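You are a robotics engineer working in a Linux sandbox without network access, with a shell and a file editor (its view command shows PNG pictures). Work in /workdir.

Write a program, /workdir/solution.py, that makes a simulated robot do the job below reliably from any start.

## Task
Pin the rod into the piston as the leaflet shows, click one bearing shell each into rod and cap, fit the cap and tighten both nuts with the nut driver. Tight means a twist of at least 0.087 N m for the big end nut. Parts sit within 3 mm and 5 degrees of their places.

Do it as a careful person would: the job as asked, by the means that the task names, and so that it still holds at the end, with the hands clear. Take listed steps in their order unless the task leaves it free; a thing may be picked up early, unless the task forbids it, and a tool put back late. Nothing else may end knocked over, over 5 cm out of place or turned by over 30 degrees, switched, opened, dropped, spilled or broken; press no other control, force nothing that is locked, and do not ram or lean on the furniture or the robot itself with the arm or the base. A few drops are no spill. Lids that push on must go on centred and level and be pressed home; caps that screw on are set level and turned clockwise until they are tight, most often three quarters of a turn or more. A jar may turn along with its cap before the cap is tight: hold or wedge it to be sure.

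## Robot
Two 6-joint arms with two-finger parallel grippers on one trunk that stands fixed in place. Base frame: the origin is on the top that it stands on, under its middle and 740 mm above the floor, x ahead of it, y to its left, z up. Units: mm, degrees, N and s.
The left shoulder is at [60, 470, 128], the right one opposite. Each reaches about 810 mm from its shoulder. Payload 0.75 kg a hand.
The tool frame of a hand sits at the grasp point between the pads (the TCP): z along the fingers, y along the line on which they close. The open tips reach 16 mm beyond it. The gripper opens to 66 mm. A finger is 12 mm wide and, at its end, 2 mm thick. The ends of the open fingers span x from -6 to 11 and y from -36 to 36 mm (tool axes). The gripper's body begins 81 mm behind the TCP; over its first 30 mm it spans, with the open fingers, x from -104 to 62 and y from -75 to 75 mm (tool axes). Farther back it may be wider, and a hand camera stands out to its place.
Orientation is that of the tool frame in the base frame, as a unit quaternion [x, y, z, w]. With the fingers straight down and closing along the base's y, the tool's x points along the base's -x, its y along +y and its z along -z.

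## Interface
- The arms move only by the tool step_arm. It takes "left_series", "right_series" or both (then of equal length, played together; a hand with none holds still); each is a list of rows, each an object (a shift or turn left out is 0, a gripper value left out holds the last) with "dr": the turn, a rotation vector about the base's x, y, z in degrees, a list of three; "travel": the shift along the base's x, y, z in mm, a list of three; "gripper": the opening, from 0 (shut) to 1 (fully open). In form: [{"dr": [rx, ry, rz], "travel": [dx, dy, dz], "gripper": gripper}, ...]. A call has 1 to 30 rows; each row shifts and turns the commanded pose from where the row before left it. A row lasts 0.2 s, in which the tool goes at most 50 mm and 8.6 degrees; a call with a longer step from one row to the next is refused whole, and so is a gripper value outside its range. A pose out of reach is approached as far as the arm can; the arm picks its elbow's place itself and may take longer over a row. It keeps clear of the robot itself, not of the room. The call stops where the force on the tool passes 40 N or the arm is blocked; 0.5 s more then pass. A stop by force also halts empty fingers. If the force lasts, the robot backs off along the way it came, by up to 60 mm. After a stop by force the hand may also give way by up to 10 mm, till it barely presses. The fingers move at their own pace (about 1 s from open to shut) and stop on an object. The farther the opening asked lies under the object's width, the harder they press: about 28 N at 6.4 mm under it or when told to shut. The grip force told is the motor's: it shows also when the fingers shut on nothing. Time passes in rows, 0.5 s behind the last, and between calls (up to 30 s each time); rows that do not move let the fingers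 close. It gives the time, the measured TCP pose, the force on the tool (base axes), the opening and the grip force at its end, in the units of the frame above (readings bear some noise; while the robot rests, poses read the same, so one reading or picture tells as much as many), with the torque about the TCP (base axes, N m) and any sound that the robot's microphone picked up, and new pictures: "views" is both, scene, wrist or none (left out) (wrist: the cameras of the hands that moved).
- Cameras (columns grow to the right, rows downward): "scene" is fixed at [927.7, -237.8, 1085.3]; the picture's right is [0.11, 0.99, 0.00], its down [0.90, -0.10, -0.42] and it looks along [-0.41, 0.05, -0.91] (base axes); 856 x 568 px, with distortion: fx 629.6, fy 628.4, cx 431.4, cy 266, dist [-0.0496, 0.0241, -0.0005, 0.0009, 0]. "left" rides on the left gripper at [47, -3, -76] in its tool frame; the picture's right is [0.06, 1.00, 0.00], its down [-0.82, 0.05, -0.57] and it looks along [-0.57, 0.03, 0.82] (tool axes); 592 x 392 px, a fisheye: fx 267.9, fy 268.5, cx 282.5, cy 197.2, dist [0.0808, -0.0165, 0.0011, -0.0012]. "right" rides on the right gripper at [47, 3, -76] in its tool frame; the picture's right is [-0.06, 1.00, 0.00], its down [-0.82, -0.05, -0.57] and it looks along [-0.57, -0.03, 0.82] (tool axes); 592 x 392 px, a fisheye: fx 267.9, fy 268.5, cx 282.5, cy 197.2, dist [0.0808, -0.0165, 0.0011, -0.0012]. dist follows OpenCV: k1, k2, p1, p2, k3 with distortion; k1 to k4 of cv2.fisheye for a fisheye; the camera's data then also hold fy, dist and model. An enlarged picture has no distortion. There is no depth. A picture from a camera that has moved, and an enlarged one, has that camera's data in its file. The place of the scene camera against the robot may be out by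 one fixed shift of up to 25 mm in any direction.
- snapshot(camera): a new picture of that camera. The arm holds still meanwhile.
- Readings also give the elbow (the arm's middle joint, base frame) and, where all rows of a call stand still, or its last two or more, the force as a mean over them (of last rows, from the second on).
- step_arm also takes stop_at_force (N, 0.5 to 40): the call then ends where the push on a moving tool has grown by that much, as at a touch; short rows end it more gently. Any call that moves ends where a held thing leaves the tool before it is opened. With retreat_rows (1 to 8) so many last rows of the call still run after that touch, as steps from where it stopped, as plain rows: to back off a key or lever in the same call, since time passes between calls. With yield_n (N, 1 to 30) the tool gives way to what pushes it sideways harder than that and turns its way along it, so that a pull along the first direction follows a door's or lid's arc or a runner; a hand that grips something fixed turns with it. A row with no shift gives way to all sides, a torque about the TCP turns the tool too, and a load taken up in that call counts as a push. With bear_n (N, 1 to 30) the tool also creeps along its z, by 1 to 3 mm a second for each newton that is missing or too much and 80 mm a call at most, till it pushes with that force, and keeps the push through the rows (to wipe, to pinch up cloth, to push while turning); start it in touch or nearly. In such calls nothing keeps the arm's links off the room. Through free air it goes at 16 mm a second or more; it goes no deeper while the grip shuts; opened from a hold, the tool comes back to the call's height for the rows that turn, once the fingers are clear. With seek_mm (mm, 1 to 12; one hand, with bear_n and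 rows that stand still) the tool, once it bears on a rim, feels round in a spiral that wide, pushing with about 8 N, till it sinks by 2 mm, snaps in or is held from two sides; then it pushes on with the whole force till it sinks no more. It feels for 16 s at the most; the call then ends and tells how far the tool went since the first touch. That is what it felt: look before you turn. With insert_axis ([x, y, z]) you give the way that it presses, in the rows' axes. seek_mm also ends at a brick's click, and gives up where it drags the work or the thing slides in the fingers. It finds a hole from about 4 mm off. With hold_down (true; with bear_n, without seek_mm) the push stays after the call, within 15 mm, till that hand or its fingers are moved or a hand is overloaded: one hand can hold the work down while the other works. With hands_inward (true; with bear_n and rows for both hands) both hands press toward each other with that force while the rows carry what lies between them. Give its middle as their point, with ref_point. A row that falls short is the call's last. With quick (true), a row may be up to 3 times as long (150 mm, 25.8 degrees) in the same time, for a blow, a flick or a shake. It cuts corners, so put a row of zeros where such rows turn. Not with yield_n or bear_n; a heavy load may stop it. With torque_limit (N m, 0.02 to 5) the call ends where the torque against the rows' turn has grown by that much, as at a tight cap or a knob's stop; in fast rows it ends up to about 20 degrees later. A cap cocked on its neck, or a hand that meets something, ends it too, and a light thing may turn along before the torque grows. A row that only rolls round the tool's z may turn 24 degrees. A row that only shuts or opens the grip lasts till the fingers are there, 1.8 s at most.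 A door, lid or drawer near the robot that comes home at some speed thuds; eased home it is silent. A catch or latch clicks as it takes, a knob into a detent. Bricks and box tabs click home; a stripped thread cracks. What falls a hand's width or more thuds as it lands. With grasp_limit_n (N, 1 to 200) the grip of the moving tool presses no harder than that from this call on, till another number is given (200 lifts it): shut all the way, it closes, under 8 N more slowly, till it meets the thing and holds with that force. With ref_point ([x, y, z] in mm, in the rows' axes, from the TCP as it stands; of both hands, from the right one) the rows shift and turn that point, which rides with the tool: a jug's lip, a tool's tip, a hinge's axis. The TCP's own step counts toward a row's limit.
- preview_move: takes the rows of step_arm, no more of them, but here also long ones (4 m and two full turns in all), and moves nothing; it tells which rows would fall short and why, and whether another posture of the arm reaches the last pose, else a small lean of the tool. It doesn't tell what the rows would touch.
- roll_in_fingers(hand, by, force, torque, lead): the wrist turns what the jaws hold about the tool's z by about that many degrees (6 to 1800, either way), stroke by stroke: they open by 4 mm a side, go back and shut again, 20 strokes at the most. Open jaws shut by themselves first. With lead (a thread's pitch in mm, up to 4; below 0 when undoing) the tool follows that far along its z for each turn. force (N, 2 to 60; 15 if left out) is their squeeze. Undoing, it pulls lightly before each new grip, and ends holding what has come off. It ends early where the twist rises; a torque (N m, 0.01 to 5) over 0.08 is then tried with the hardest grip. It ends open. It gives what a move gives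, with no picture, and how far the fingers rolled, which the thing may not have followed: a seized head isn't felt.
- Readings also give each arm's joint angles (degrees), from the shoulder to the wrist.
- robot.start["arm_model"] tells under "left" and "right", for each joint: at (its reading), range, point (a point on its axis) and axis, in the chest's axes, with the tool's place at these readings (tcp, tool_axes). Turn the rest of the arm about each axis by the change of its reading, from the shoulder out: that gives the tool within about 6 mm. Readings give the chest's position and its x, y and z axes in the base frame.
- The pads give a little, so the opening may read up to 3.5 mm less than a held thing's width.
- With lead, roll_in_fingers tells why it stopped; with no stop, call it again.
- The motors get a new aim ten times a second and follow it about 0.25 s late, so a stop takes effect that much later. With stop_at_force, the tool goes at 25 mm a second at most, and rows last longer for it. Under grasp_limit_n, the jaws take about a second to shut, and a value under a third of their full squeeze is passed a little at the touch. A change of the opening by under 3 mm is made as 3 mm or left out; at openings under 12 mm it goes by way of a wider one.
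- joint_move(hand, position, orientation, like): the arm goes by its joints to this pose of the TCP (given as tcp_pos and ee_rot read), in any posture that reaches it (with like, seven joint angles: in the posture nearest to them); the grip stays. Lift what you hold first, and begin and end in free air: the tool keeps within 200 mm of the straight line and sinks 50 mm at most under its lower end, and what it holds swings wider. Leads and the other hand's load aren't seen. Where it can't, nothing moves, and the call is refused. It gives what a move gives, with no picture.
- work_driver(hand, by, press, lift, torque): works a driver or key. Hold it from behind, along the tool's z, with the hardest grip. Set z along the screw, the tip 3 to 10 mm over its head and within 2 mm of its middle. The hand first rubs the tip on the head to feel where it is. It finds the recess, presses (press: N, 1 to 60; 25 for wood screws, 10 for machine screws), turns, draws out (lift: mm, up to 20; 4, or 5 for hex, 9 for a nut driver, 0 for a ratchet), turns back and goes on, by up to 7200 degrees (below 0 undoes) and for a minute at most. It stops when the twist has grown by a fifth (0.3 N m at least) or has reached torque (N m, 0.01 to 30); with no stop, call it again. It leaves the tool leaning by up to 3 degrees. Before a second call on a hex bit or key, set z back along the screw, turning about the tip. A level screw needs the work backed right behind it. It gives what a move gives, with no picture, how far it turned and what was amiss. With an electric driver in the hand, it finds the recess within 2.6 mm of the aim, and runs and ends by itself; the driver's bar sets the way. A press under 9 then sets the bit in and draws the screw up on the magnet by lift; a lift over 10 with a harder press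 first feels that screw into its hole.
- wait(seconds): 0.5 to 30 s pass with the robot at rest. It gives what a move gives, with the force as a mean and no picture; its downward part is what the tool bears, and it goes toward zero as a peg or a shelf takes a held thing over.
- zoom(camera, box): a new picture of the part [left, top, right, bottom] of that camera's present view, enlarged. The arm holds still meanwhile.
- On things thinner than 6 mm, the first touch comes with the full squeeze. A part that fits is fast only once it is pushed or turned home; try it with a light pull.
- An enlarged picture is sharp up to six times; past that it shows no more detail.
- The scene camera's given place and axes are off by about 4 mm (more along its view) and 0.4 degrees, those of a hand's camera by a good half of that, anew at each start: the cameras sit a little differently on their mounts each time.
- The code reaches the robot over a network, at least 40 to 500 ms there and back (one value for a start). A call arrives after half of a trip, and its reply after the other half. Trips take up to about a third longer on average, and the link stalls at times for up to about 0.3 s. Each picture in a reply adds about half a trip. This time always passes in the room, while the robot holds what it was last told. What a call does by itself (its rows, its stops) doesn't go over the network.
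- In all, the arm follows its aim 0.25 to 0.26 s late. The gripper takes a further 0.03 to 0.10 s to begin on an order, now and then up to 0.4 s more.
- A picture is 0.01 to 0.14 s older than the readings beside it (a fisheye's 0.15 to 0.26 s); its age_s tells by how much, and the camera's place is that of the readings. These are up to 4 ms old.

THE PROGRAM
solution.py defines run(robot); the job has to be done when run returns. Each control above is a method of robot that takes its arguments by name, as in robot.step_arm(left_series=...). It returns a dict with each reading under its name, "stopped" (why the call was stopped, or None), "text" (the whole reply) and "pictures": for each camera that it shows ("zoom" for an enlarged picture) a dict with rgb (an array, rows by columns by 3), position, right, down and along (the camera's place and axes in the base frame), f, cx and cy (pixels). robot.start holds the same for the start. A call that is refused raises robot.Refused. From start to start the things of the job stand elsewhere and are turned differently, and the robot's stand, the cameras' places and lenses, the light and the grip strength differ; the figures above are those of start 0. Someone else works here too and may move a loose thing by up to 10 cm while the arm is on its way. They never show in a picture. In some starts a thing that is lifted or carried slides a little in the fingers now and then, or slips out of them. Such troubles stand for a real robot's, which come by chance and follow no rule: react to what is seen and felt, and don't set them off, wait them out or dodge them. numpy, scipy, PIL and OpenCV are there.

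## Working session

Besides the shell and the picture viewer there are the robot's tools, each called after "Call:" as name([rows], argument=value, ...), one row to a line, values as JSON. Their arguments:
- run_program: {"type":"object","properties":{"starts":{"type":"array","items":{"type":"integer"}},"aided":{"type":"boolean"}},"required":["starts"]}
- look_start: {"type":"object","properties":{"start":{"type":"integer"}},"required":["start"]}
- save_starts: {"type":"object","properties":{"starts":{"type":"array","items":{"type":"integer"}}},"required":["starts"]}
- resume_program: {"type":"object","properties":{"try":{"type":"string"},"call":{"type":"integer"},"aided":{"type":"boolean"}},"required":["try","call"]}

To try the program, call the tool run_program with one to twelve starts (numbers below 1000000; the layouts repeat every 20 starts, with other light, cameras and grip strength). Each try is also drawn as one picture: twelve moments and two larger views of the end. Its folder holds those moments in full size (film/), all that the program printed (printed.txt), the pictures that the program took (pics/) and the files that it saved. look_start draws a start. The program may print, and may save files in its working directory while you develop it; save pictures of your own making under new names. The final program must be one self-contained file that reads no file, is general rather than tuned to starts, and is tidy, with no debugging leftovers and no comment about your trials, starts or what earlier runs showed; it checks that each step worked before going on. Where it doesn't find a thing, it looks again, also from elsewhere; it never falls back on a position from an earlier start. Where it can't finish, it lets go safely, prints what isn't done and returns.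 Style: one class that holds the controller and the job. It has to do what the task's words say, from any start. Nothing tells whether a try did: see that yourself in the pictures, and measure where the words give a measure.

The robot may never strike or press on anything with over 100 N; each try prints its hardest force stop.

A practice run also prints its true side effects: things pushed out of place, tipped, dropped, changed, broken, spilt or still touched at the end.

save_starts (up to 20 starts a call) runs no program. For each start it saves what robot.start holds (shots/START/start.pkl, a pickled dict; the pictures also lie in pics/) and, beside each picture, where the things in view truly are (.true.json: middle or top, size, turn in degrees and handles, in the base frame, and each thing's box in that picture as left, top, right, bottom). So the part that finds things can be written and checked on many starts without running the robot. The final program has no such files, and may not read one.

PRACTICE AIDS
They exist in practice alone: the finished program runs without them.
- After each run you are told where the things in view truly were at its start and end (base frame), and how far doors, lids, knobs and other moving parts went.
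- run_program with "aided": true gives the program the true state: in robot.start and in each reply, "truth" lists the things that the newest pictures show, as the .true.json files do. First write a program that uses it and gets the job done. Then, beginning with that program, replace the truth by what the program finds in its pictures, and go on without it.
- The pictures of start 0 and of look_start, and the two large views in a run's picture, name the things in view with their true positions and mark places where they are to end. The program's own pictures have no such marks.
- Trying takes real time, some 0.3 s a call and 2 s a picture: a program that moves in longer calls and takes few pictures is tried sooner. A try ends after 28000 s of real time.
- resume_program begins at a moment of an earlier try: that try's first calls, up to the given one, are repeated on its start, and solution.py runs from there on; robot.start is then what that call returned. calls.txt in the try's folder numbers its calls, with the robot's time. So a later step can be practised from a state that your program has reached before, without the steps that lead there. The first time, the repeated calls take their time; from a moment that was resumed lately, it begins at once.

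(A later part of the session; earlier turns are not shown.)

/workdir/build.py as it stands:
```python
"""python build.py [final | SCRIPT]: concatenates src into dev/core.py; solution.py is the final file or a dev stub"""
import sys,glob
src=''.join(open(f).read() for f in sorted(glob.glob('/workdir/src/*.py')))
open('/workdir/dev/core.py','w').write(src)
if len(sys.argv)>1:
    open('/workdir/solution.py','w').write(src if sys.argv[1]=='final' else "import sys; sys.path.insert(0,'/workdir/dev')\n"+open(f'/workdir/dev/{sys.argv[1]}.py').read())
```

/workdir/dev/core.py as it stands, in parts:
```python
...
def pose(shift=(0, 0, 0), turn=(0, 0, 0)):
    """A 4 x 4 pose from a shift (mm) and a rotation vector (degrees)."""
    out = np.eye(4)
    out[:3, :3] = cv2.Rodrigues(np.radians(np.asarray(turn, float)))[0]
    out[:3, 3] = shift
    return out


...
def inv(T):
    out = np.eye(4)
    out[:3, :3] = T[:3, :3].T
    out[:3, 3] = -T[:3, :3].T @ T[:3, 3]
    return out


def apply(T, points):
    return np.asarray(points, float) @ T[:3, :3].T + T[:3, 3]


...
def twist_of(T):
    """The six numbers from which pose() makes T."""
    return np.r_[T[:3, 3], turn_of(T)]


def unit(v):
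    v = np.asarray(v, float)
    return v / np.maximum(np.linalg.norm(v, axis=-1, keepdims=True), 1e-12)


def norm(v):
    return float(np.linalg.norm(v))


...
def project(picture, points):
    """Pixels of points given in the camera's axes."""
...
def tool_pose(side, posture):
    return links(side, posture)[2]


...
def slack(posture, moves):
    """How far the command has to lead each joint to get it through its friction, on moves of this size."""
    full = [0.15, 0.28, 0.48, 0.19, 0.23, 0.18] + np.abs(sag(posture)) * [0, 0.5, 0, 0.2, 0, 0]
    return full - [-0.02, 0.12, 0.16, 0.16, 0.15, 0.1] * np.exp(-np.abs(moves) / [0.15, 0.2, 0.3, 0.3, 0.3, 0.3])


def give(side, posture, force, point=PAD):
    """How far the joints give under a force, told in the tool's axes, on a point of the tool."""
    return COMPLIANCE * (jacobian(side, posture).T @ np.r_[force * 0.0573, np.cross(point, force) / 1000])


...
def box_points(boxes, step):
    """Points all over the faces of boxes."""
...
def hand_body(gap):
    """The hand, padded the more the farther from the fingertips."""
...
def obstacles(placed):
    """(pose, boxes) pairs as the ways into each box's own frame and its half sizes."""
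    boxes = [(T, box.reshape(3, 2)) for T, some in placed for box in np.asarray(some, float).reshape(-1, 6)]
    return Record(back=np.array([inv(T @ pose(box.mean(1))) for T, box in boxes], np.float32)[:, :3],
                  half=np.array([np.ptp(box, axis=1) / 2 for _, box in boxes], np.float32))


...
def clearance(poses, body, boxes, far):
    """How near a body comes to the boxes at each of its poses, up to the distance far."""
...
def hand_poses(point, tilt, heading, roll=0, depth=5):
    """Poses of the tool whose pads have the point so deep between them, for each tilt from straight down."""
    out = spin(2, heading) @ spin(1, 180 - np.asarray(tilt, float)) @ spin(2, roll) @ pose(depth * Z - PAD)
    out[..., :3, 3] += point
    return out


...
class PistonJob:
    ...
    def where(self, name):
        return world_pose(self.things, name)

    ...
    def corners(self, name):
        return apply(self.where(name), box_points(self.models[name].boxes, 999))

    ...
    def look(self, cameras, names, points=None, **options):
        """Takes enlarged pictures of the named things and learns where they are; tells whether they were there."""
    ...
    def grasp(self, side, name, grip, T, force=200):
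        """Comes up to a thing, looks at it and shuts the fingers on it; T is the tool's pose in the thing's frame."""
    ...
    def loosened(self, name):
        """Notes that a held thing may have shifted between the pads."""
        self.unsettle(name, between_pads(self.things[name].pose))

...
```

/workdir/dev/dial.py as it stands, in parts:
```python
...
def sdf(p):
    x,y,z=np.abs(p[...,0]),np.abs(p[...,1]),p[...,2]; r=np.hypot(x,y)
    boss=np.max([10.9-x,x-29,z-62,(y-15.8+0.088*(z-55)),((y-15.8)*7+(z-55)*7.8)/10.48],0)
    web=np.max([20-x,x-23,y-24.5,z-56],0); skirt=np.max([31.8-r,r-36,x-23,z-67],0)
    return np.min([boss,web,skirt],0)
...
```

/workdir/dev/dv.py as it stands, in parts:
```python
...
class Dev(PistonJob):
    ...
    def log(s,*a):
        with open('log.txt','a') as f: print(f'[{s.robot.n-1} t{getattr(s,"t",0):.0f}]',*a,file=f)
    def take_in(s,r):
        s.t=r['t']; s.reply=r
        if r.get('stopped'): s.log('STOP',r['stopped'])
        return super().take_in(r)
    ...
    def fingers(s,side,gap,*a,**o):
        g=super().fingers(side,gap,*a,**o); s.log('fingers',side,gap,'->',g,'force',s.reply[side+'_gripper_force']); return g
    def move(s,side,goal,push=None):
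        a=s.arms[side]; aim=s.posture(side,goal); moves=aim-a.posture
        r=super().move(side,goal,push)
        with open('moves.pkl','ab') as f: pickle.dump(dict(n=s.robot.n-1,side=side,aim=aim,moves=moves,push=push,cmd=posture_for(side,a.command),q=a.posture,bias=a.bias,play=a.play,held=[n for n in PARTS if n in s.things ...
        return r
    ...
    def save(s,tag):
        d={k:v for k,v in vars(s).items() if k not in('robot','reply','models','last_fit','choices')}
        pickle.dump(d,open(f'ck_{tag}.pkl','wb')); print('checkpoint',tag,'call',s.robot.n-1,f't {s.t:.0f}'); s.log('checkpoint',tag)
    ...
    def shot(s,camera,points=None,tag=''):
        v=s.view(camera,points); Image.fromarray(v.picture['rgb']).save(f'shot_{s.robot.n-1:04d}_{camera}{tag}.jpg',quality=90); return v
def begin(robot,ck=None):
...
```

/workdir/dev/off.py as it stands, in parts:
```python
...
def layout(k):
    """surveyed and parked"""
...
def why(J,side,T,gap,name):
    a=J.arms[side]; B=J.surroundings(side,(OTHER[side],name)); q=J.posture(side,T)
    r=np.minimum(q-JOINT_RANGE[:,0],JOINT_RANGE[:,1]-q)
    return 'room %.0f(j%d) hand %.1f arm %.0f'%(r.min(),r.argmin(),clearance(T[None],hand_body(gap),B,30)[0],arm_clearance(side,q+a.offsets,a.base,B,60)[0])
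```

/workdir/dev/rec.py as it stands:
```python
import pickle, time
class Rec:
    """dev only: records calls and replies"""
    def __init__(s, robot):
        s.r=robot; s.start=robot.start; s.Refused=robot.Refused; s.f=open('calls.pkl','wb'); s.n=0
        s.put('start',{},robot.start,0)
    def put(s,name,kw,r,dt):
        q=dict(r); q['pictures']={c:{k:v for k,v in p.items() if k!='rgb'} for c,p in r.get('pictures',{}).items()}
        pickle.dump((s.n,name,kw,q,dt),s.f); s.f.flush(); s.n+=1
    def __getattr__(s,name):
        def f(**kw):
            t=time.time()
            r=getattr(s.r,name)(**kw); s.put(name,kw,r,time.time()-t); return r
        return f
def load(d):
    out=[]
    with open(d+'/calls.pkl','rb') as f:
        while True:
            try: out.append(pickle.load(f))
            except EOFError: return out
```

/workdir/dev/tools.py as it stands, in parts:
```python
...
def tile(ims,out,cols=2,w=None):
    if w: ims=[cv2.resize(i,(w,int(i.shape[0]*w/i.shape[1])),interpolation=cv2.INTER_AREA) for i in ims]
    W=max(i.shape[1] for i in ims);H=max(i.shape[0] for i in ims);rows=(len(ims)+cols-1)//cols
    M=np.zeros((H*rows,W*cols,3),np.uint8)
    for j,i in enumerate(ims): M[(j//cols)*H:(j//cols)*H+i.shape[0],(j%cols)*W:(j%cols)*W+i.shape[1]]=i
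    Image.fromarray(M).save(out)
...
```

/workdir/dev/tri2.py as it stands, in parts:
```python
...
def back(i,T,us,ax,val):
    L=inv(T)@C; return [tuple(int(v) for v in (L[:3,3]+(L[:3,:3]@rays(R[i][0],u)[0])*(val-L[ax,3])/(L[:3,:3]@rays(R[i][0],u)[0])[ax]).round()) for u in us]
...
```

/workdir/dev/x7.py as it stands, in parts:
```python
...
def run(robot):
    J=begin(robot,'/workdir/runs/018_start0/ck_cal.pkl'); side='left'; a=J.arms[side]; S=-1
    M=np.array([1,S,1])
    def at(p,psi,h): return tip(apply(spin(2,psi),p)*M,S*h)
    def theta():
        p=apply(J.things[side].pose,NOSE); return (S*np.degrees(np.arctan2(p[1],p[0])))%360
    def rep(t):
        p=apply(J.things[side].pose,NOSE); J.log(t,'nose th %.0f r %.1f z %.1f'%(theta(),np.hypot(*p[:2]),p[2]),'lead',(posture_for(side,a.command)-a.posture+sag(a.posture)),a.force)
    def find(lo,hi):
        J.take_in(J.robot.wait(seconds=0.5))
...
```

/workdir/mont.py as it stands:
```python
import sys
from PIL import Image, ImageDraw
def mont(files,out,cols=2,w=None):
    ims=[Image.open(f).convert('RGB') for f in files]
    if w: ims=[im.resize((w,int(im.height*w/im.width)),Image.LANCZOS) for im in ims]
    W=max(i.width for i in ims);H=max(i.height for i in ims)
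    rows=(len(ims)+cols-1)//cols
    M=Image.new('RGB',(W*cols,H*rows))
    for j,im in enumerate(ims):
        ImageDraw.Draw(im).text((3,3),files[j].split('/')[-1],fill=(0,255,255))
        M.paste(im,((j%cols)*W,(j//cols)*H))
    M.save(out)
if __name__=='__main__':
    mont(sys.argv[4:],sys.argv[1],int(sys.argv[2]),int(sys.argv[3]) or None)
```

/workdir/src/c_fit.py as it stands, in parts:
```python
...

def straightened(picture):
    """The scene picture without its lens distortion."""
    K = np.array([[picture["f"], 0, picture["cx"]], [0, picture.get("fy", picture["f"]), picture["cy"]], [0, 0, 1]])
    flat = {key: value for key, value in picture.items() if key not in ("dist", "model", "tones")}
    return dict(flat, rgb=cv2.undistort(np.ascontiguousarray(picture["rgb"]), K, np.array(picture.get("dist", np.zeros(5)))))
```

```bash
cd /workdir && cat runs/036_start0/log.txt; rm -f pics/m.png; python mont.py pics/m.png 4 330 runs/036_start0/shot*.jpg
```

```text
[22 t50] fingers left 0 -> 0.0 force 21.5
[26 t58] look left scene ok board:0.92/1332 piston:0.82/1115 0.2s
[26 t58]       left [ 1.16  0.06  1.99  0.01 -0.13  0.08]
[28 t61] look left ok board:0.92/184 piston:0.80/581 0.0s
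[31 t65] settle left 0.59 in 3
[31 t65] start nose th 139 r 32.5 z 42.4 lead [ 0.2   0.86 -0.16 -0.15 -0.12 -0.05] [-9.1 12.8 -0.1]
[32 t66] F 2.0 nose th 148 r 32.7 z 39.0 lead [ 0.66 -1.12  0.23  0.12 -0.02  0.21] [  9.6 -17.4  -4. ]
[33 t67] F 1.2 nose th 152 r 34.8 z 42.9 lead [ 0.82 -1.05  0.74  0.27 -0.24 -0.02] [  8.5 -16.2  -2.5]
[34 t68] F 1.7 nose th 162 r 30.4 z 40.1 lead [ 0.6  -1.24  0.7   0.13 -0.61  0.04] [  8.2 -16.   -3.9]
[35 t69] F 0.8 nose th 171 r 29.6 z 41.7 lead [ 0.37 -1.24  0.85  0.11 -0.74  0.15] [  9.3 -13.8  -2.5]
[37 t71] F 0.5 nose th 181 r 29.0 z 41.8 lead [ 0.26 -1.1   0.46 -0.33 -0.26  0.6 ] [  9.5 -14.2  -3.7]
[38 t73] F 0.5 nose th 190 r 29.4 z 41.5 lead [ 0.27 -1.14  0.59 -0.28 -0.3   0.31] [  7.8 -13.1  -3.4]
[39 t74] F 0.5 nose th 196 r 30.3 z 41.8 lead [ 0.42 -1.24  1.01  0.29 -0.85 -0.35] [  8.1 -13.3  -3.5]
[40 t75] F 0.5 nose th 201 r 31.0 z 42.0 lead [ 0.5  -0.9   0.27  0.07 -0.16  0.1 ] [  7.8 -11.3  -3.1]
[42 t77] F 0.7 nose th 205 r 31.4 z 41.2 lead [ 0.71 -1.08  0.57  0.   -0.6   0.01] [  5.6 -12.2  -4.1]
[43 t78] F 1.4 nose th 205 r 31.5 z 41.0 lead [ 1.   -1.    0.39  0.31 -0.22 -0.11] [  4.6 -11.1  -4.4]
[44 t79] F 2.8 nose th 205 r 31.7 z 40.9 lead [ 1.54 -0.95  0.3   0.43 -0.15 -0.39] [ 0.8 -7.7 -3.8]
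[45 t80] F 4.3 nose th 206 r 31.8 z 41.1 lead [ 2.03 -0.89  0.24  0.53 -0.09 -0.4 ] [-0.3 -6.2 -2.7]
[47 t82] F 5.6 nose th 209 r 32.7 z 39.6 lead [ 2.41 -0.88  0.05  0.65 -0.12 -0.37] [  2.3 -12.5  -3.1]
[48 t83] F 6.3 nose th 210 r 32.9 z 38.6 lead [ 2.79 -1.09  0.19  0.62 -0.3   0.35] [  0.9 -12.3  -3.8]
[49 t84] F 7.0 nose th 210 r 32.7 z 38.8 lead [ 3.1  -1.11 -0.41  0.66 -0.31 -0.24] [-6.8 -6.1 -4.3]
[50 t85] F 7.0 nose th 209 r 32.5 z 39.2 lead [ 3.08 -1.07 -0.43  0.67 -0.22 -0.55] [-6.5 -5.  -4.4]
[52 t87] F 7.0 nose th 208 r 32.4 z 40.2 lead [ 3.09 -0.94 -0.47  0.69 -0.14 -0.54] [-5.7 -4.8 -4.2]
[53 t88] F 7.0 nose th 208 r 32.4 z 40.5 lead [ 3.03  0.88 -0.55  0.82  0.02 -0.06] [-13.2   4.6   1.8]
[54 t89] F 7.0 nose th 210 r 32.7 z 39.2 lead [ 2.98  0.75 -0.48  0.84 -0.23 -0.3 ] [-16.2  10.9   1.1]
[55 t90] F 7.0 nose th 209 r 32.6 z 38.7 lead [ 3.15 -1.18  0.32  0.64 -0.4  -0.01] [  0.2 -11.6  -4.1]
[57 t92] F 7.0 nose th 211 r 33.0 z 38.4 lead [ 2.98 -1.02 -0.66  0.65 -0.09 -0.08] [-7.7 -1.7 -4.5]
[58 t93] F 7.0 nose th 210 r 32.7 z 39.1 lead [ 3.13 -1.11 -0.38  0.61 -0.44  0.23] [-6.7 -3.  -2.9]
[63 t97] rediscover piston True [ 1.03  0.22  0.03 -0.02  0.02 -1.95] 1.6s
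[63 t97] piston True [ 0.97  0.24  0.01  0.01  0.01 -1.98]
[63 t97] checkpoint dial
```

View /workdir/pics/m.png

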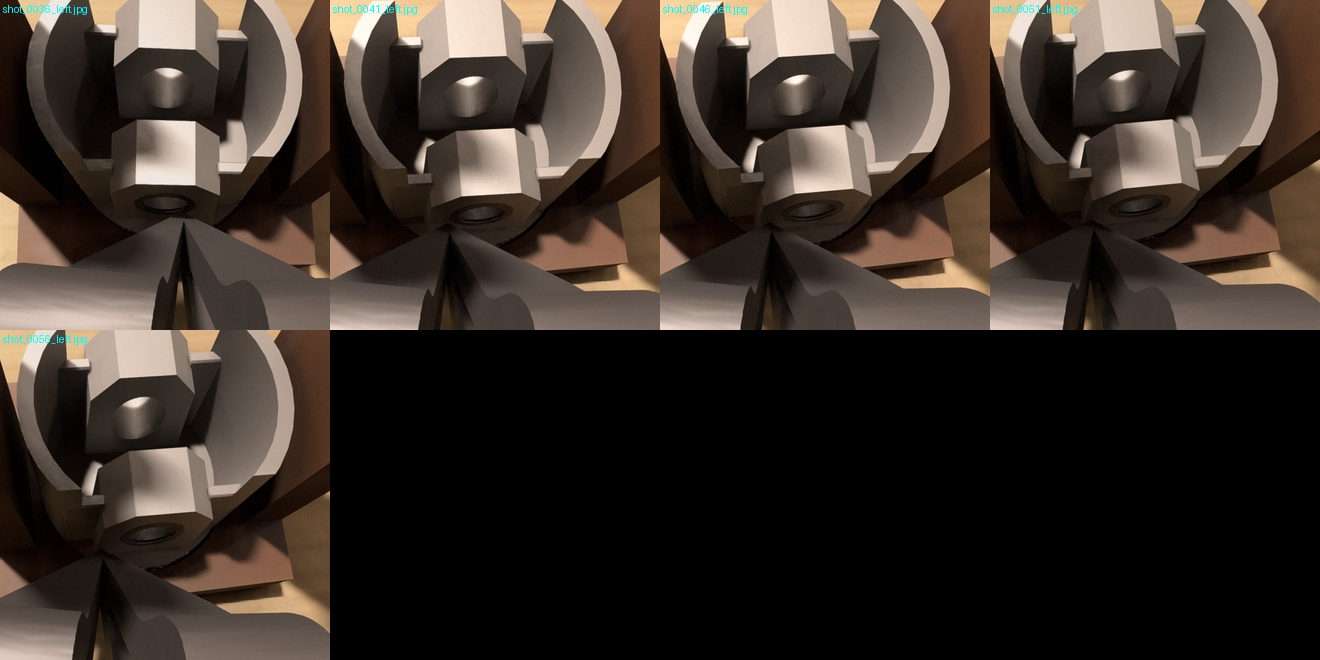

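```bash
cd /workdir
cd dev && cat > s1.py <<'E'
from dial import *
J=layout(0); B=obstacles([(np.eye(4),J.models['board'].boxes[2:])])
def fpts(gap):
    P=[box_points([np.array([np.interp(h,S[:,0],S[:,1]),np.interp(h,S[:,0],S[:,2]),gap/2+np.interp(h,S[:,0],S[:,3]),gap/2+np.interp(h,S[:,0],S[:,4]),h,h])],1.0) for h in H]
    P=np.concatenate(P); return np.r_[P,P*[1,-1,1]]
G=10; P=fpts(G)
pad=np.array([(x,0,h) for h in np.arange(16,-2,-1.) for x in np.arange(np.interp(h,S[:,0],S[:,1]),np.interp(h,S[:,0],S[:,2]),1.)])
out=[]
for roll in (0,180):
 for tilt in (30,35,40,45,50,55,60):
  best=[]
  for th in (234,237,240,243,246,249):
   for z in (54,56,57,58,59,60,62):
    for dh in (-8,-4,0,4,8):
     T=hand_poses(np.array([34*np.cos(np.radians(th)),34*np.sin(np.radians(th)),z]),tilt,th-270+dh,roll,3)
     own=sdf(apply(T,P)).min()
     if own<1.0: continue
     post=clearance(T[None],hand_body(G),B,9)[0]
     w=apply(T,pad); m=(w[:,2]<67)&(w[:,0]>-23)
     if post>1.2: best.append((int(m.sum()),round(np.ptp(w[m][:,2]),1),th,z,dh,round(own,1),round(post,1),T))
  best.sort(key=lambda b:-b[0])
  for b in best[:2]: print(roll,tilt,b[:-1],'up' if b[-1][2,0]>0 else 'down',why(J,'left',b[-1],G,'piston'))
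E
python s1.py
```

```text
0 45 (85, np.float64(9.8), 237, 62, 8, np.float64(1.1), np.float64(1.8)) down room 22(j4) hand 1.8 arm 52
0 50 (122, np.float64(11.9), 240, 60, 0, np.float64(1.2), np.float64(1.6)) down room 11(j4) hand 1.6 arm 55
0 50 (100, np.float64(9.9), 240, 62, 4, np.float64(1.1), np.float64(1.3)) down room 15(j4) hand 1.3 arm 49
0 55 (113, np.float64(10.0), 243, 62, -4, np.float64(1.9), np.float64(1.6)) down room 6(j4) hand 1.6 arm 51
0 55 (102, np.float64(10.0), 240, 62, -4, np.float64(1.9), np.float64(2.6)) down room 2(j4) hand 2.6 arm 54
0 60 (132, np.float64(10.0), 246, 62, -8, np.float64(1.2), np.float64(1.4)) down room 3(j4) hand 1.4 arm 44
0 60 (115, np.float64(10.0), 243, 62, 0, np.float64(1.2), np.float64(1.7)) down room 9(j4) hand 1.7 arm 37
180 45 (101, np.float64(10.5), 240, 62, 4, np.float64(1.2), np.float64(1.5)) up room 20(j4) hand 1.5 arm 52
180 45 (88, np.float64(10.5), 237, 62, 4, np.float64(1.3), np.float64(2.7)) up room 17(j4) hand 2.7 arm 56
180 50 (120, np.float64(10.6), 243, 62, -4, np.float64(1.4), np.float64(1.7)) up room 10(j4) hand 1.7 arm 56
180 50 (104, np.float64(10.6), 240, 62, 0, np.float64(1.2), np.float64(2.4)) up room 10(j4) hand 2.4 arm 54
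```

```bash
cd /workdir && cat > dev/x8.py <<'E'
from dv import *
def run(robot):
    J=begin(robot,'/workdir/runs/018_start0/ck_cal.pkl'); side='left'; a=J.arms[side]
    th=239; T=hand_poses(np.array([34*np.cos(np.radians(th)),34*np.sin(np.radians(th)),61.5]),47,th-270+3,180,3)
    g=Record(width=4.2,gap=10,depth=3,poses=T[None]); J.fingers(side,10)
    J.grasp(side,'piston',g,T); J.shot(side,J.corners('piston'))
    def rep(t):
        J.loosened('piston'); J.look([side,'scene'],['piston']); J.log(t,'piston',twist_of(J.where('piston')),'in hand',twist_of(T@J.things['piston'].pose),'gap',a.gap)
    rep('gripped'); T0=J.things[side].pose
    for z in (3,8,14,22):
        J.move(side,pose(z*Z)@T0,3*Z); rep(z)
    J.save('lifted')
    J.move(side,pose((-15,0,30))@T0,3*Z); J.take_in(J.robot.wait(seconds=5)); rep('wait')
E
python build.py x8
```

```text
(no output)
```

Call:
resume_program(try="018_start0", call=21)

```text
start 0: the program ran to its end; ended at 87 s after 29 calls; force stops 0; side effects: pr piston is still touched; picture: runs/037_start0/film.png
truly, at the start (base frame, mm): forged piston rod middle [485.0, -130.0, 100.0], turned 90.0 degrees; wrist pin middle [615.0, -120.0, 35.0], turned 90.0 degrees; big end cap middle [485.0, 190.0, 34.0], turned 90.0 degrees; bearing shell middle [615.0, -240.0, 35.0], turned 90.0 degrees; bearing shell middle [515.0, -240.0, 35.0], turned 90.0 degrees; big end nut middle [395.0, 108.0, 20.0], turned 117.0 degrees; big end nut middle [457.0, 264.0, 20.0], turned -54.0 degrees; mailer leaflet middle [233.0, -860.0, 173.0], turned 90.0 degrees; piston leaflet middle [243.0, -34.0, 133.0], turned 90.0 degrees; stubby nut driver middle [575.0, 310.0, 64.0], turned 90.0 degrees; piston parts board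 middle [535.0, 30.0, 81.0], turned 90.0 degrees; slipper piston middle [555.0, 30.0, 41.0], turned 90.0 degrees; cylinder head leaflet middle [27.0, -860.0, 173.0], turned 90.0 degrees
truly, at the end (base frame, mm): forged piston rod middle [485.0, -130.0, 100.0], turned 90.0 degrees; wrist pin middle [615.0, -120.0, 35.0], turned 90.0 degrees; big end cap middle [485.0, 190.0, 34.0], turned 90.0 degrees; bearing shell middle [615.0, -240.0, 35.0], turned 90.0 degrees; bearing shell middle [515.0, -240.0, 35.0], turned 90.0 degrees; big end nut middle [457.0, 264.0, 20.0], turned -54.0 degrees; slipper piston middle [538.0, 30.0, 71.0], turned 95.0 degrees; piston parts board middle [535.0, 30.0, 81.0], turned 90.0 degrees; piston leaflet middle [243.0, -34.0, 133.0], turned 90.0 degrees; stubby nut driver middle [575.0, 310.0, 64.0], turned 90.0 degrees
checkpoint lifted call 46 t 77
```

```bash
cd /workdir && cat runs/037_start0/log.txt; ls runs/037_start0
```

```text
[22 t50] fingers left 10 -> 10.2 force 0.2
[25 t58] look left ok piston:0.82/415 board:0.93/123 0.1s
[25 t58]       left [ 0.38 -1.42  1.19  0.1   0.01  0.01]
[27 t60] look left ok piston:0.83/374 board:0.92/119 0.0s
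[30 t64] settle left 0.47 in 3
[31 t66] fingers left 0 -> 4.0 force 28.0
[34 t66] look left scene ok piston:0.85/786 board:0.90/1164 0.2s
[34 t66]       piston [-0.8  -0.93  0.58 -0.95 -0.62  4.2 ]
[34 t66] gripped piston [ 0.14  0.47  0.52 -0.58 -0.7   3.83] in hand [-2.6  -0.   -0.12 -0.91 -0.51  4.17] gap 4.0
[37 t69] look left scene ok piston:0.87/791 board:0.91/1173 0.2s
[37 t69]       piston [-0.67 -0.61 -0.15 -0.73  0.29  0.54]
[37 t69] 3 piston [-0.5   0.03  0.93 -1.33 -0.05  4.33] in hand [-3.21 -0.67 -0.26 -1.65 -0.24  4.71] gap 4.0
[40 t72] look left scene ok piston:0.85/779 board:0.91/1188 0.2s
[40 t72] 8 piston [-0.26 -1.    7.39 -1.61 -0.49  4.52] in hand [-3.3  -0.96 -0.48 -1.96 -0.27  4.94] gap 4.0
[43 t74] look left scene ok piston:0.86/793 board:0.89/1158 0.2s
[43 t74] 14 piston [-0.51  0.03 11.45 -1.85 -0.06  4.73] in hand [-3.18 -1.04 -0.59 -2.07 -0.27  4.97] gap 4.0
[46 t77] look left scene ok piston:0.87/844 board:0.87/1135 0.2s
[46 t77] 22 piston [-1.35 -1.03 20.67 -1.96 -0.09  4.98] in hand [-3.38 -1.14 -0.57 -2.09 -0.14  4.98] gap 4.0
[46 t77] checkpoint lifted
[50 t85] look left scene ok piston:0.88/836 board:0.87/1167 0.2s
[50 t85] wait piston [-16.78  -0.85  29.56  -1.8   -0.36   5.05] in hand [-3.23 -0.98 -0.6  -1.99 -0.28  5.08] gap 4.0
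calls.pkl
calls.txt
ck_lifted.pkl
film
film.png
log.txt
look_0025_left.jpg
look_0027_left.jpg
look_0034_left.jpg
look_0034_scene.jpg
look_0037_left.jpg
look_0037_scene.jpg
look_0040_left.jpg
look_0040_scene.jpg
look_0043_left.jpg
look_0043_scene.jpg
look_0046_left.jpg
look_0046_scene.jpg
look_0050_left.jpg
look_0050_scene.jpg
moves.pkl
pics
printed.txt
shot_0032_left.jpg
solution.py
```

View /workdir/runs/037_start0/look_0046_left.jpg

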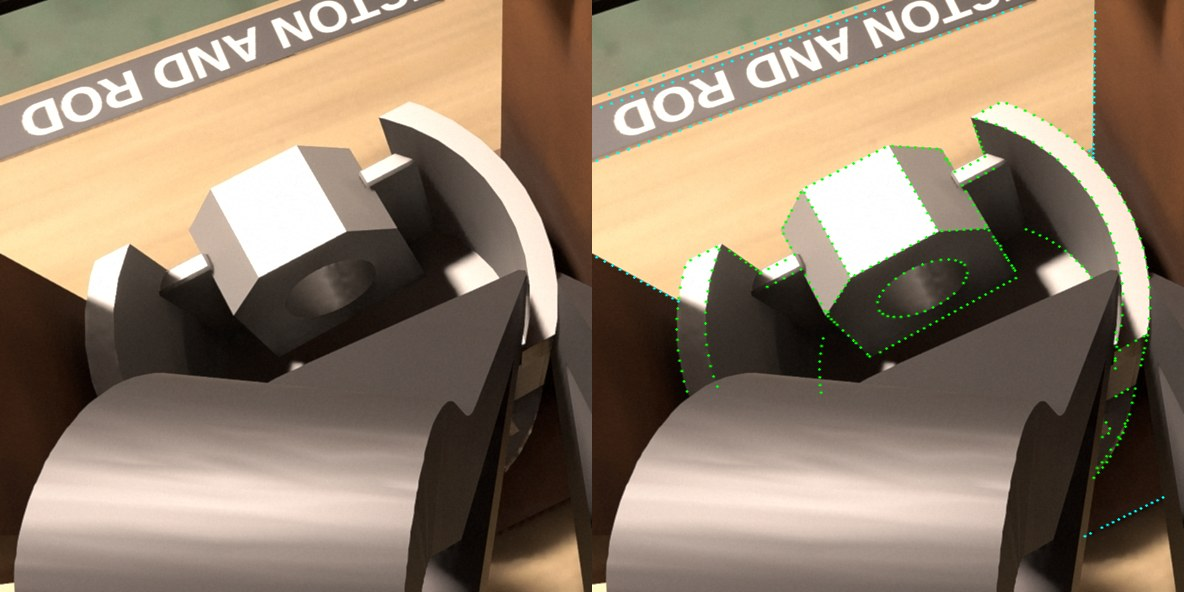

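```bash
cd /workdir
rm -f pics/m.png; python mont.py pics/m.png 4 428 shots/{1,3,5,7,9,10,11,12,13,15,16,17}/pics/000_scene.png
```

```text
(no output)
```

View /workdir/pics/m.png

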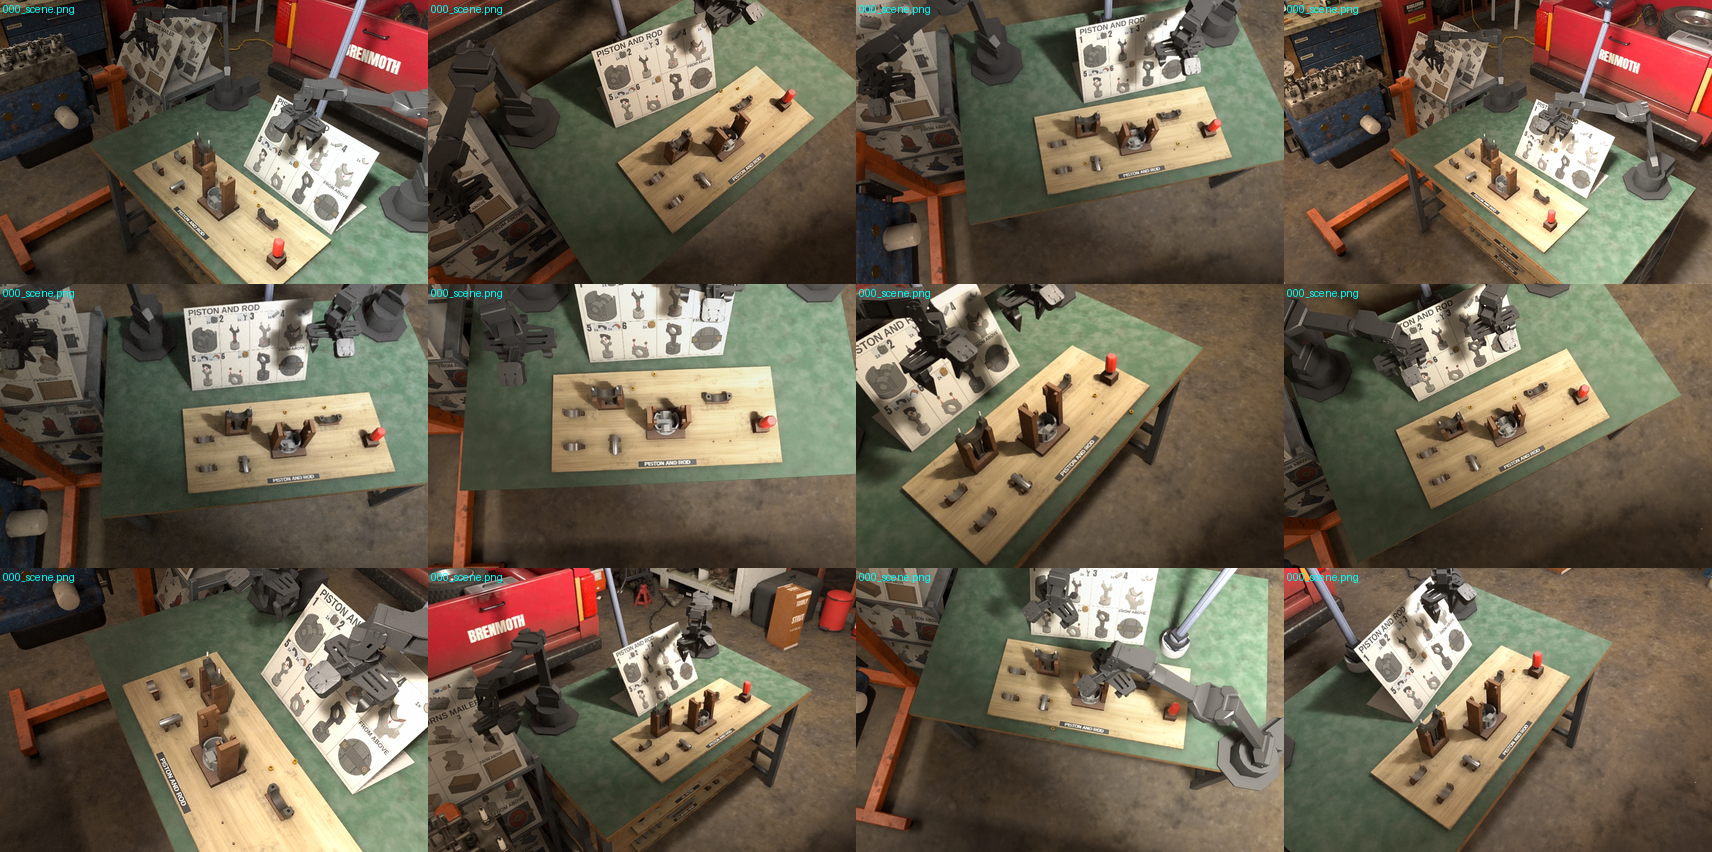

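```bash
cd /workdir/dev && cat > s1.py <<'E'
from off import *
ims=[]
for k in range(20):
    tr=json.load(open(f'/workdir/shots/{k}/pics/000_scene.true.json'))['things']; im=np.array(Image.open(f'/workdir/shots/{k}/pics/000_scene.png').convert('RGB'))
    im=pickle.load(open(f'/workdir/shots/{k}/start.pkl','rb'))['pictures']['scene']['rgb']
    ns=[t for t in tr if 'end nut' in t['name']]
    print(k,[(apply(inv(BOARD[k]),np.array(t['centre'])).round().tolist(),t['tilt']) for t in ns])
    for t in ns:
        b=t['box']; u,v=(b[0]+b[2])//2,(b[1]+b[3])//2
        c=np.pad(im,((20,20),(20,20),(0,0)))[v+4:v+36,u+4:u+36]; ims.append(cv2.resize(c,None,fx=4,fy=4,interpolation=cv2.INTER_NEAREST))
tile(ims,'/workdir/pics/m2.png',10)
E
rm -f ../pics/m2.png; python s1.py
```

```text
0 [([-160.0, 78.0, 20.0], 0), ([-98.0, 234.0, 20.0], 0)]
1 [([-134.0, 42.0, 20.0], 0), ([-98.0, 94.0, 20.0], 0)]
2 [([13.0, 165.0, 20.0], 0), ([-63.0, 98.0, 20.0], 0)]
3 [([-164.0, 141.0, 20.0], 0), ([-134.0, 200.0, 20.0], 0)]
4 [([-132.0, 189.0, 20.0], 0), ([13.0, 161.0, 20.0], 0)]
5 [([49.0, -188.0, 20.0], 0), ([43.0, 159.0, 20.0], 0)]
6 [([-32.0, 243.0, 20.0], 0), ([-135.0, -73.0, 20.0], 0)]
7 [([-32.0, -123.0, 20.0], 0), ([-136.0, 81.0, 20.0], 0)]
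8 [([-62.0, 230.0, 20.0], 0), ([-97.0, 88.0, 20.0], 0)]
9 [([-116.0, 17.0, 20.0], 0), ([-121.0, 159.0, 20.0], 0)]
10 [([-112.0, -93.0, 20.0], 0), ([-154.0, -26.0, 20.0], 0)]
11 [([26.0, 198.0, 20.0], 0), ([139.0, 222.0, 5.0], 0)]
12 [([-83.0, 80.0, 20.0], 0), ([-123.0, -74.0, 20.0], 0)]
13 [([-162.0, 87.0, 20.0], 0), ([-101.0, 76.0, 20.0], 0)]
14 [([-85.0, 230.0, 20.0], 0), ([3.0, 192.0, 20.0], 0)]
15 [([-120.0, 21.0, 20.0], 0), ([94.0, 2.0, 20.0], 0)]
16 [([44.0, -127.0, 20.0], 0), ([137.0, -105.0, 5.0], 0)]
17 [([-131.0, -51.0, 20.0], 0), ([-51.0, 245.0, 20.0], 0)]
18 [([2.0, 176.0, 20.0], 0), ([-48.0, 245.0, 20.0], 0)]
19 [([15.0, 171.0, 20.0], 0), ([-124.0, -57.0, 20.0], 0)]
```

View /workdir/pics/m2.png

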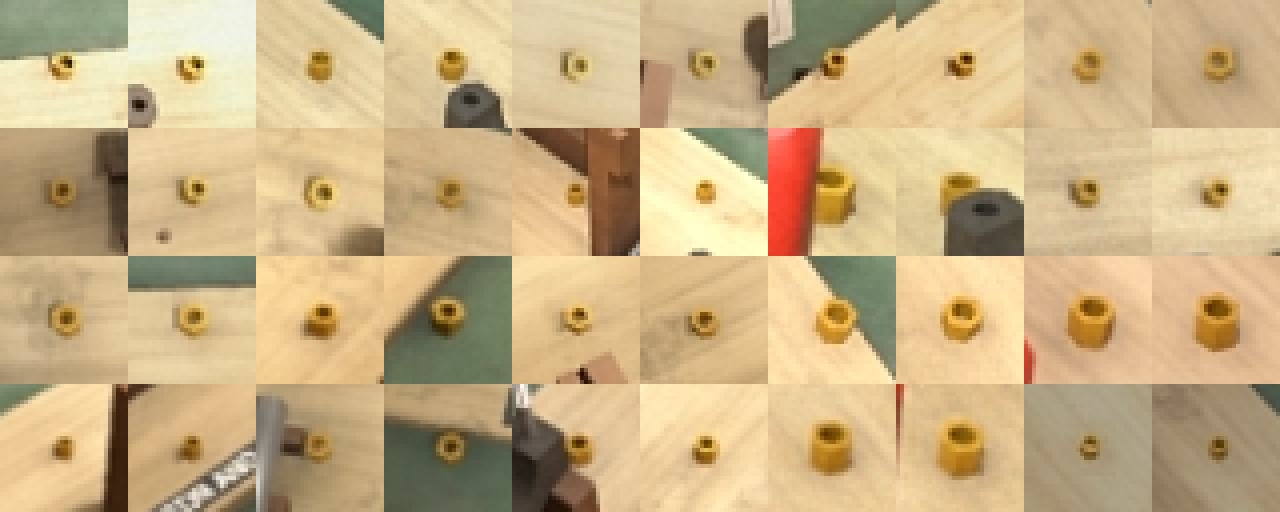

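```bash
cd /workdir && python - <<'E'
s=open('src/c_fit.py').read()
s=s.replace('''def straightened(picture):''','''def brass_spots(picture, camera, height):
    """The places at this height where something small and brass coloured shows, the clearest first."""
    red, green, blue = np.log(picture["rgb"].astype(np.float32) + 10).transpose(2, 0, 1)
    brass = green - blue - 2 * np.maximum(red - green - 0.38, 0) - np.maximum(green - red, 0)
    grid = np.stack(np.meshgrid(np.arange(-300, 230, 1.5), np.arange(-460, 460, 1.5), [height]), -1)[:, :, 0]
    local = apply(inv(camera), grid)
    pixels = project(picture, local).reshape(*grid.shape[:2], 2).astype(np.float32)
    pixels[unit(local)[..., 2] < 0.5] = -9
    flat = cv2.remap(brass, pixels, None, cv2.INTER_LINEAR, borderMode=cv2.BORDER_REPLICATE)
    flat = cv2.GaussianBlur(flat, (0, 0), 1.5)
    score = flat - cv2.morphologyEx(flat, cv2.MORPH_OPEN, cv2.getStructuringElement(cv2.MORPH_ELLIPSE, (17, 17)))
    score = np.minimum(score, flat - np.median(flat[120:280, 90:520]))
    score[((pixels < 2) | (pixels > np.array(picture["rgb"].shape[1::-1]) - 3)).any(2)] = 0
    peaks = (score == maximum_filter(score, 11)) & (score > 0.12)
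    return sorted(zip(score[peaks], grid[peaks]), key=lambda spot: -spot[0])


def straightened(picture):''')
s=s.replace('flat[120:280, 90:520]','flat[90:520, 90:280]')
open('src/c_fit.py','w').write(s)
E
python build.py; cd dev && cat > s1.py <<'E'
from off import *
for k in range(20):
    J=layout(k); tr=json.load(open(f'/workdir/shots/{k}/pics/000_scene.true.json'))['things']
    ns=np.array([apply(inv(BOARD[k]),np.array(t['centre'])) for t in tr if 'end nut' in t['name']])
    t=time.time(); sp=brass_spots(J.lenses['scene'],J.where('scene camera'),20)
    print(k,[(round(float(s),2),round(float(np.linalg.norm((ns-p)[:,:2],axis=1).min()))) for s,p in sp[:6]],round(time.time()-t,2))
E
python s1.py
```

```text
0 [(0.66, 3), (0.66, 2), (0.23, 105), (0.19, 157), (0.19, 94), (0.19, 117)] 0.05
1 [(1.03, 3), (0.91, 4), (0.19, 467), (0.19, 521), (0.19, 276), (0.19, 507)] 0.04
2 [(0.49, 2), (0.36, 2), (0.14, 98), (0.14, 47), (0.14, 145), (0.13, 120)] 0.03
3 [(0.73, 5), (0.7, 1), (0.2, 194), (0.17, 125), (0.15, 18), (0.13, 457)] 0.03
4 [(0.48, 2), (0.43, 2), (0.13, 302), (0.13, 408)] 0.03
5 [(0.71, 2), (0.56, 1), (0.21, 191), (0.2, 103), (0.16, 108), (0.16, 138)] 0.03
6 [(0.56, 2), (0.47, 2), (0.17, 69), (0.14, 188), (0.14, 44), (0.12, 141)] 0.03
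7 [(0.83, 4), (0.82, 3), (0.21, 321), (0.21, 255), (0.2, 244), (0.2, 356)] 0.03
8 [(0.88, 4), (0.88, 5), (0.18, 404), (0.16, 423), (0.16, 386), (0.16, 368)] 0.03
9 [(0.73, 3), (0.73, 2), (0.22, 122), (0.22, 72), (0.21, 84), (0.2, 186)] 0.03
10 [(0.64, 2), (0.63, 2), (0.16, 334), (0.16, 345), (0.13, 182), (0.13, 93)] 0.03
11 [(0.83, 3), (0.78, 16), (0.21, 224), (0.2, 152), (0.19, 148), (0.19, 61)] 0.03
12 [(0.74, 3), (0.62, 3), (0.21, 38), (0.17, 78), (0.15, 93), (0.14, 81)] 0.04
13 [(0.9, 2), (0.85, 2), (0.13, 274), (0.12, 321)] 0.03
14 [(1.06, 3), (1.02, 2), (0.21, 559), (0.2, 445), (0.19, 428), (0.19, 388)] 0.03
15 [(0.72, 2), (0.71, 3), (0.34, 439), (0.23, 162), (0.2, 77), (0.19, 264)] 0.03
16 [(0.71, 3), (0.45, 3), (0.18, 185), (0.16, 318), (0.15, 317), (0.14, 287)] 0.03
17 [(1.0, 3), (0.82, 3), (0.18, 397), (0.17, 428), (0.17, 386), (0.17, 164)] 0.03
18 [(1.06, 4), (1.05, 3), (0.14, 315), (0.13, 434), (0.13, 419), (0.12, 520)] 0.03
19 [(0.85, 2), (0.52, 2), (0.17, 216), (0.16, 262), (0.15, 205), (0.13, 127)] 0.03
```

```bash
cd /workdir/dev && cat > s1.py <<'E'
from off import *
import collections
D=collections.defaultdict(list)
for f in sorted(glob.glob('/workdir/runs/0[123]*/moves.pkl')):
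    with open(f,'rb') as h:
        while True:
            try: m=pickle.load(h)
            except EOFError: break
            if 'held' not in m: continue
            if m['push'] is not None and m['held']!=['piston']: continue
            q=m['q']; res=m['cmd']-(q-sag(q))-np.sign(m['moves'])*slack(q,m['moves'])
            R=tool_pose(m['side'],q)[:3,:3]; g=give(m['side'],q,Z@R)
            if (np.abs(m['moves'][1:3])>0.15).all(): D[tuple(m['held'])].append((res[1:5]@g[1:5]/(g[1:5]@g[1:5]),*res[1:5],*g[1:5]))
for k,v in D.items(): v=np.array(v); print(k,len(v),v.mean(0),v[:,0].std())
E
python s1.py
```

```text
Traceback (most recent call last):
  File "/workdir/dev/s1.py", line 10, in <module>
    if m['push'] is not None and m['held']!=['piston']: continue
       ~^^^^^^^^
KeyError: 'push'
```

```bash
cd /workdir/dev && sed -i "s/if m\['push'\] is not None/if m.get('push') is not None/" s1.py && python s1.py
```

```text
() 51 [-0.29  0.01 -0.01  0.   -0.02 -0.12 -0.07  0.04 -0.02] 1.158967824823387
('rod',) 11 [ 4.14 -0.56 -0.28  0.41  0.11 -0.13 -0.07  0.11  0.02] 1.0341925252561641
('pin',) 45 [ 1.19 -0.17  0.04  0.13 -0.05 -0.12 -0.07  0.07 -0.01] 0.9445439466199158
('piston',) 4 [ 4.36 -0.68 -0.1   0.4  -0.12 -0.13 -0.08  0.04 -0.04] 0.5622743733504422
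```

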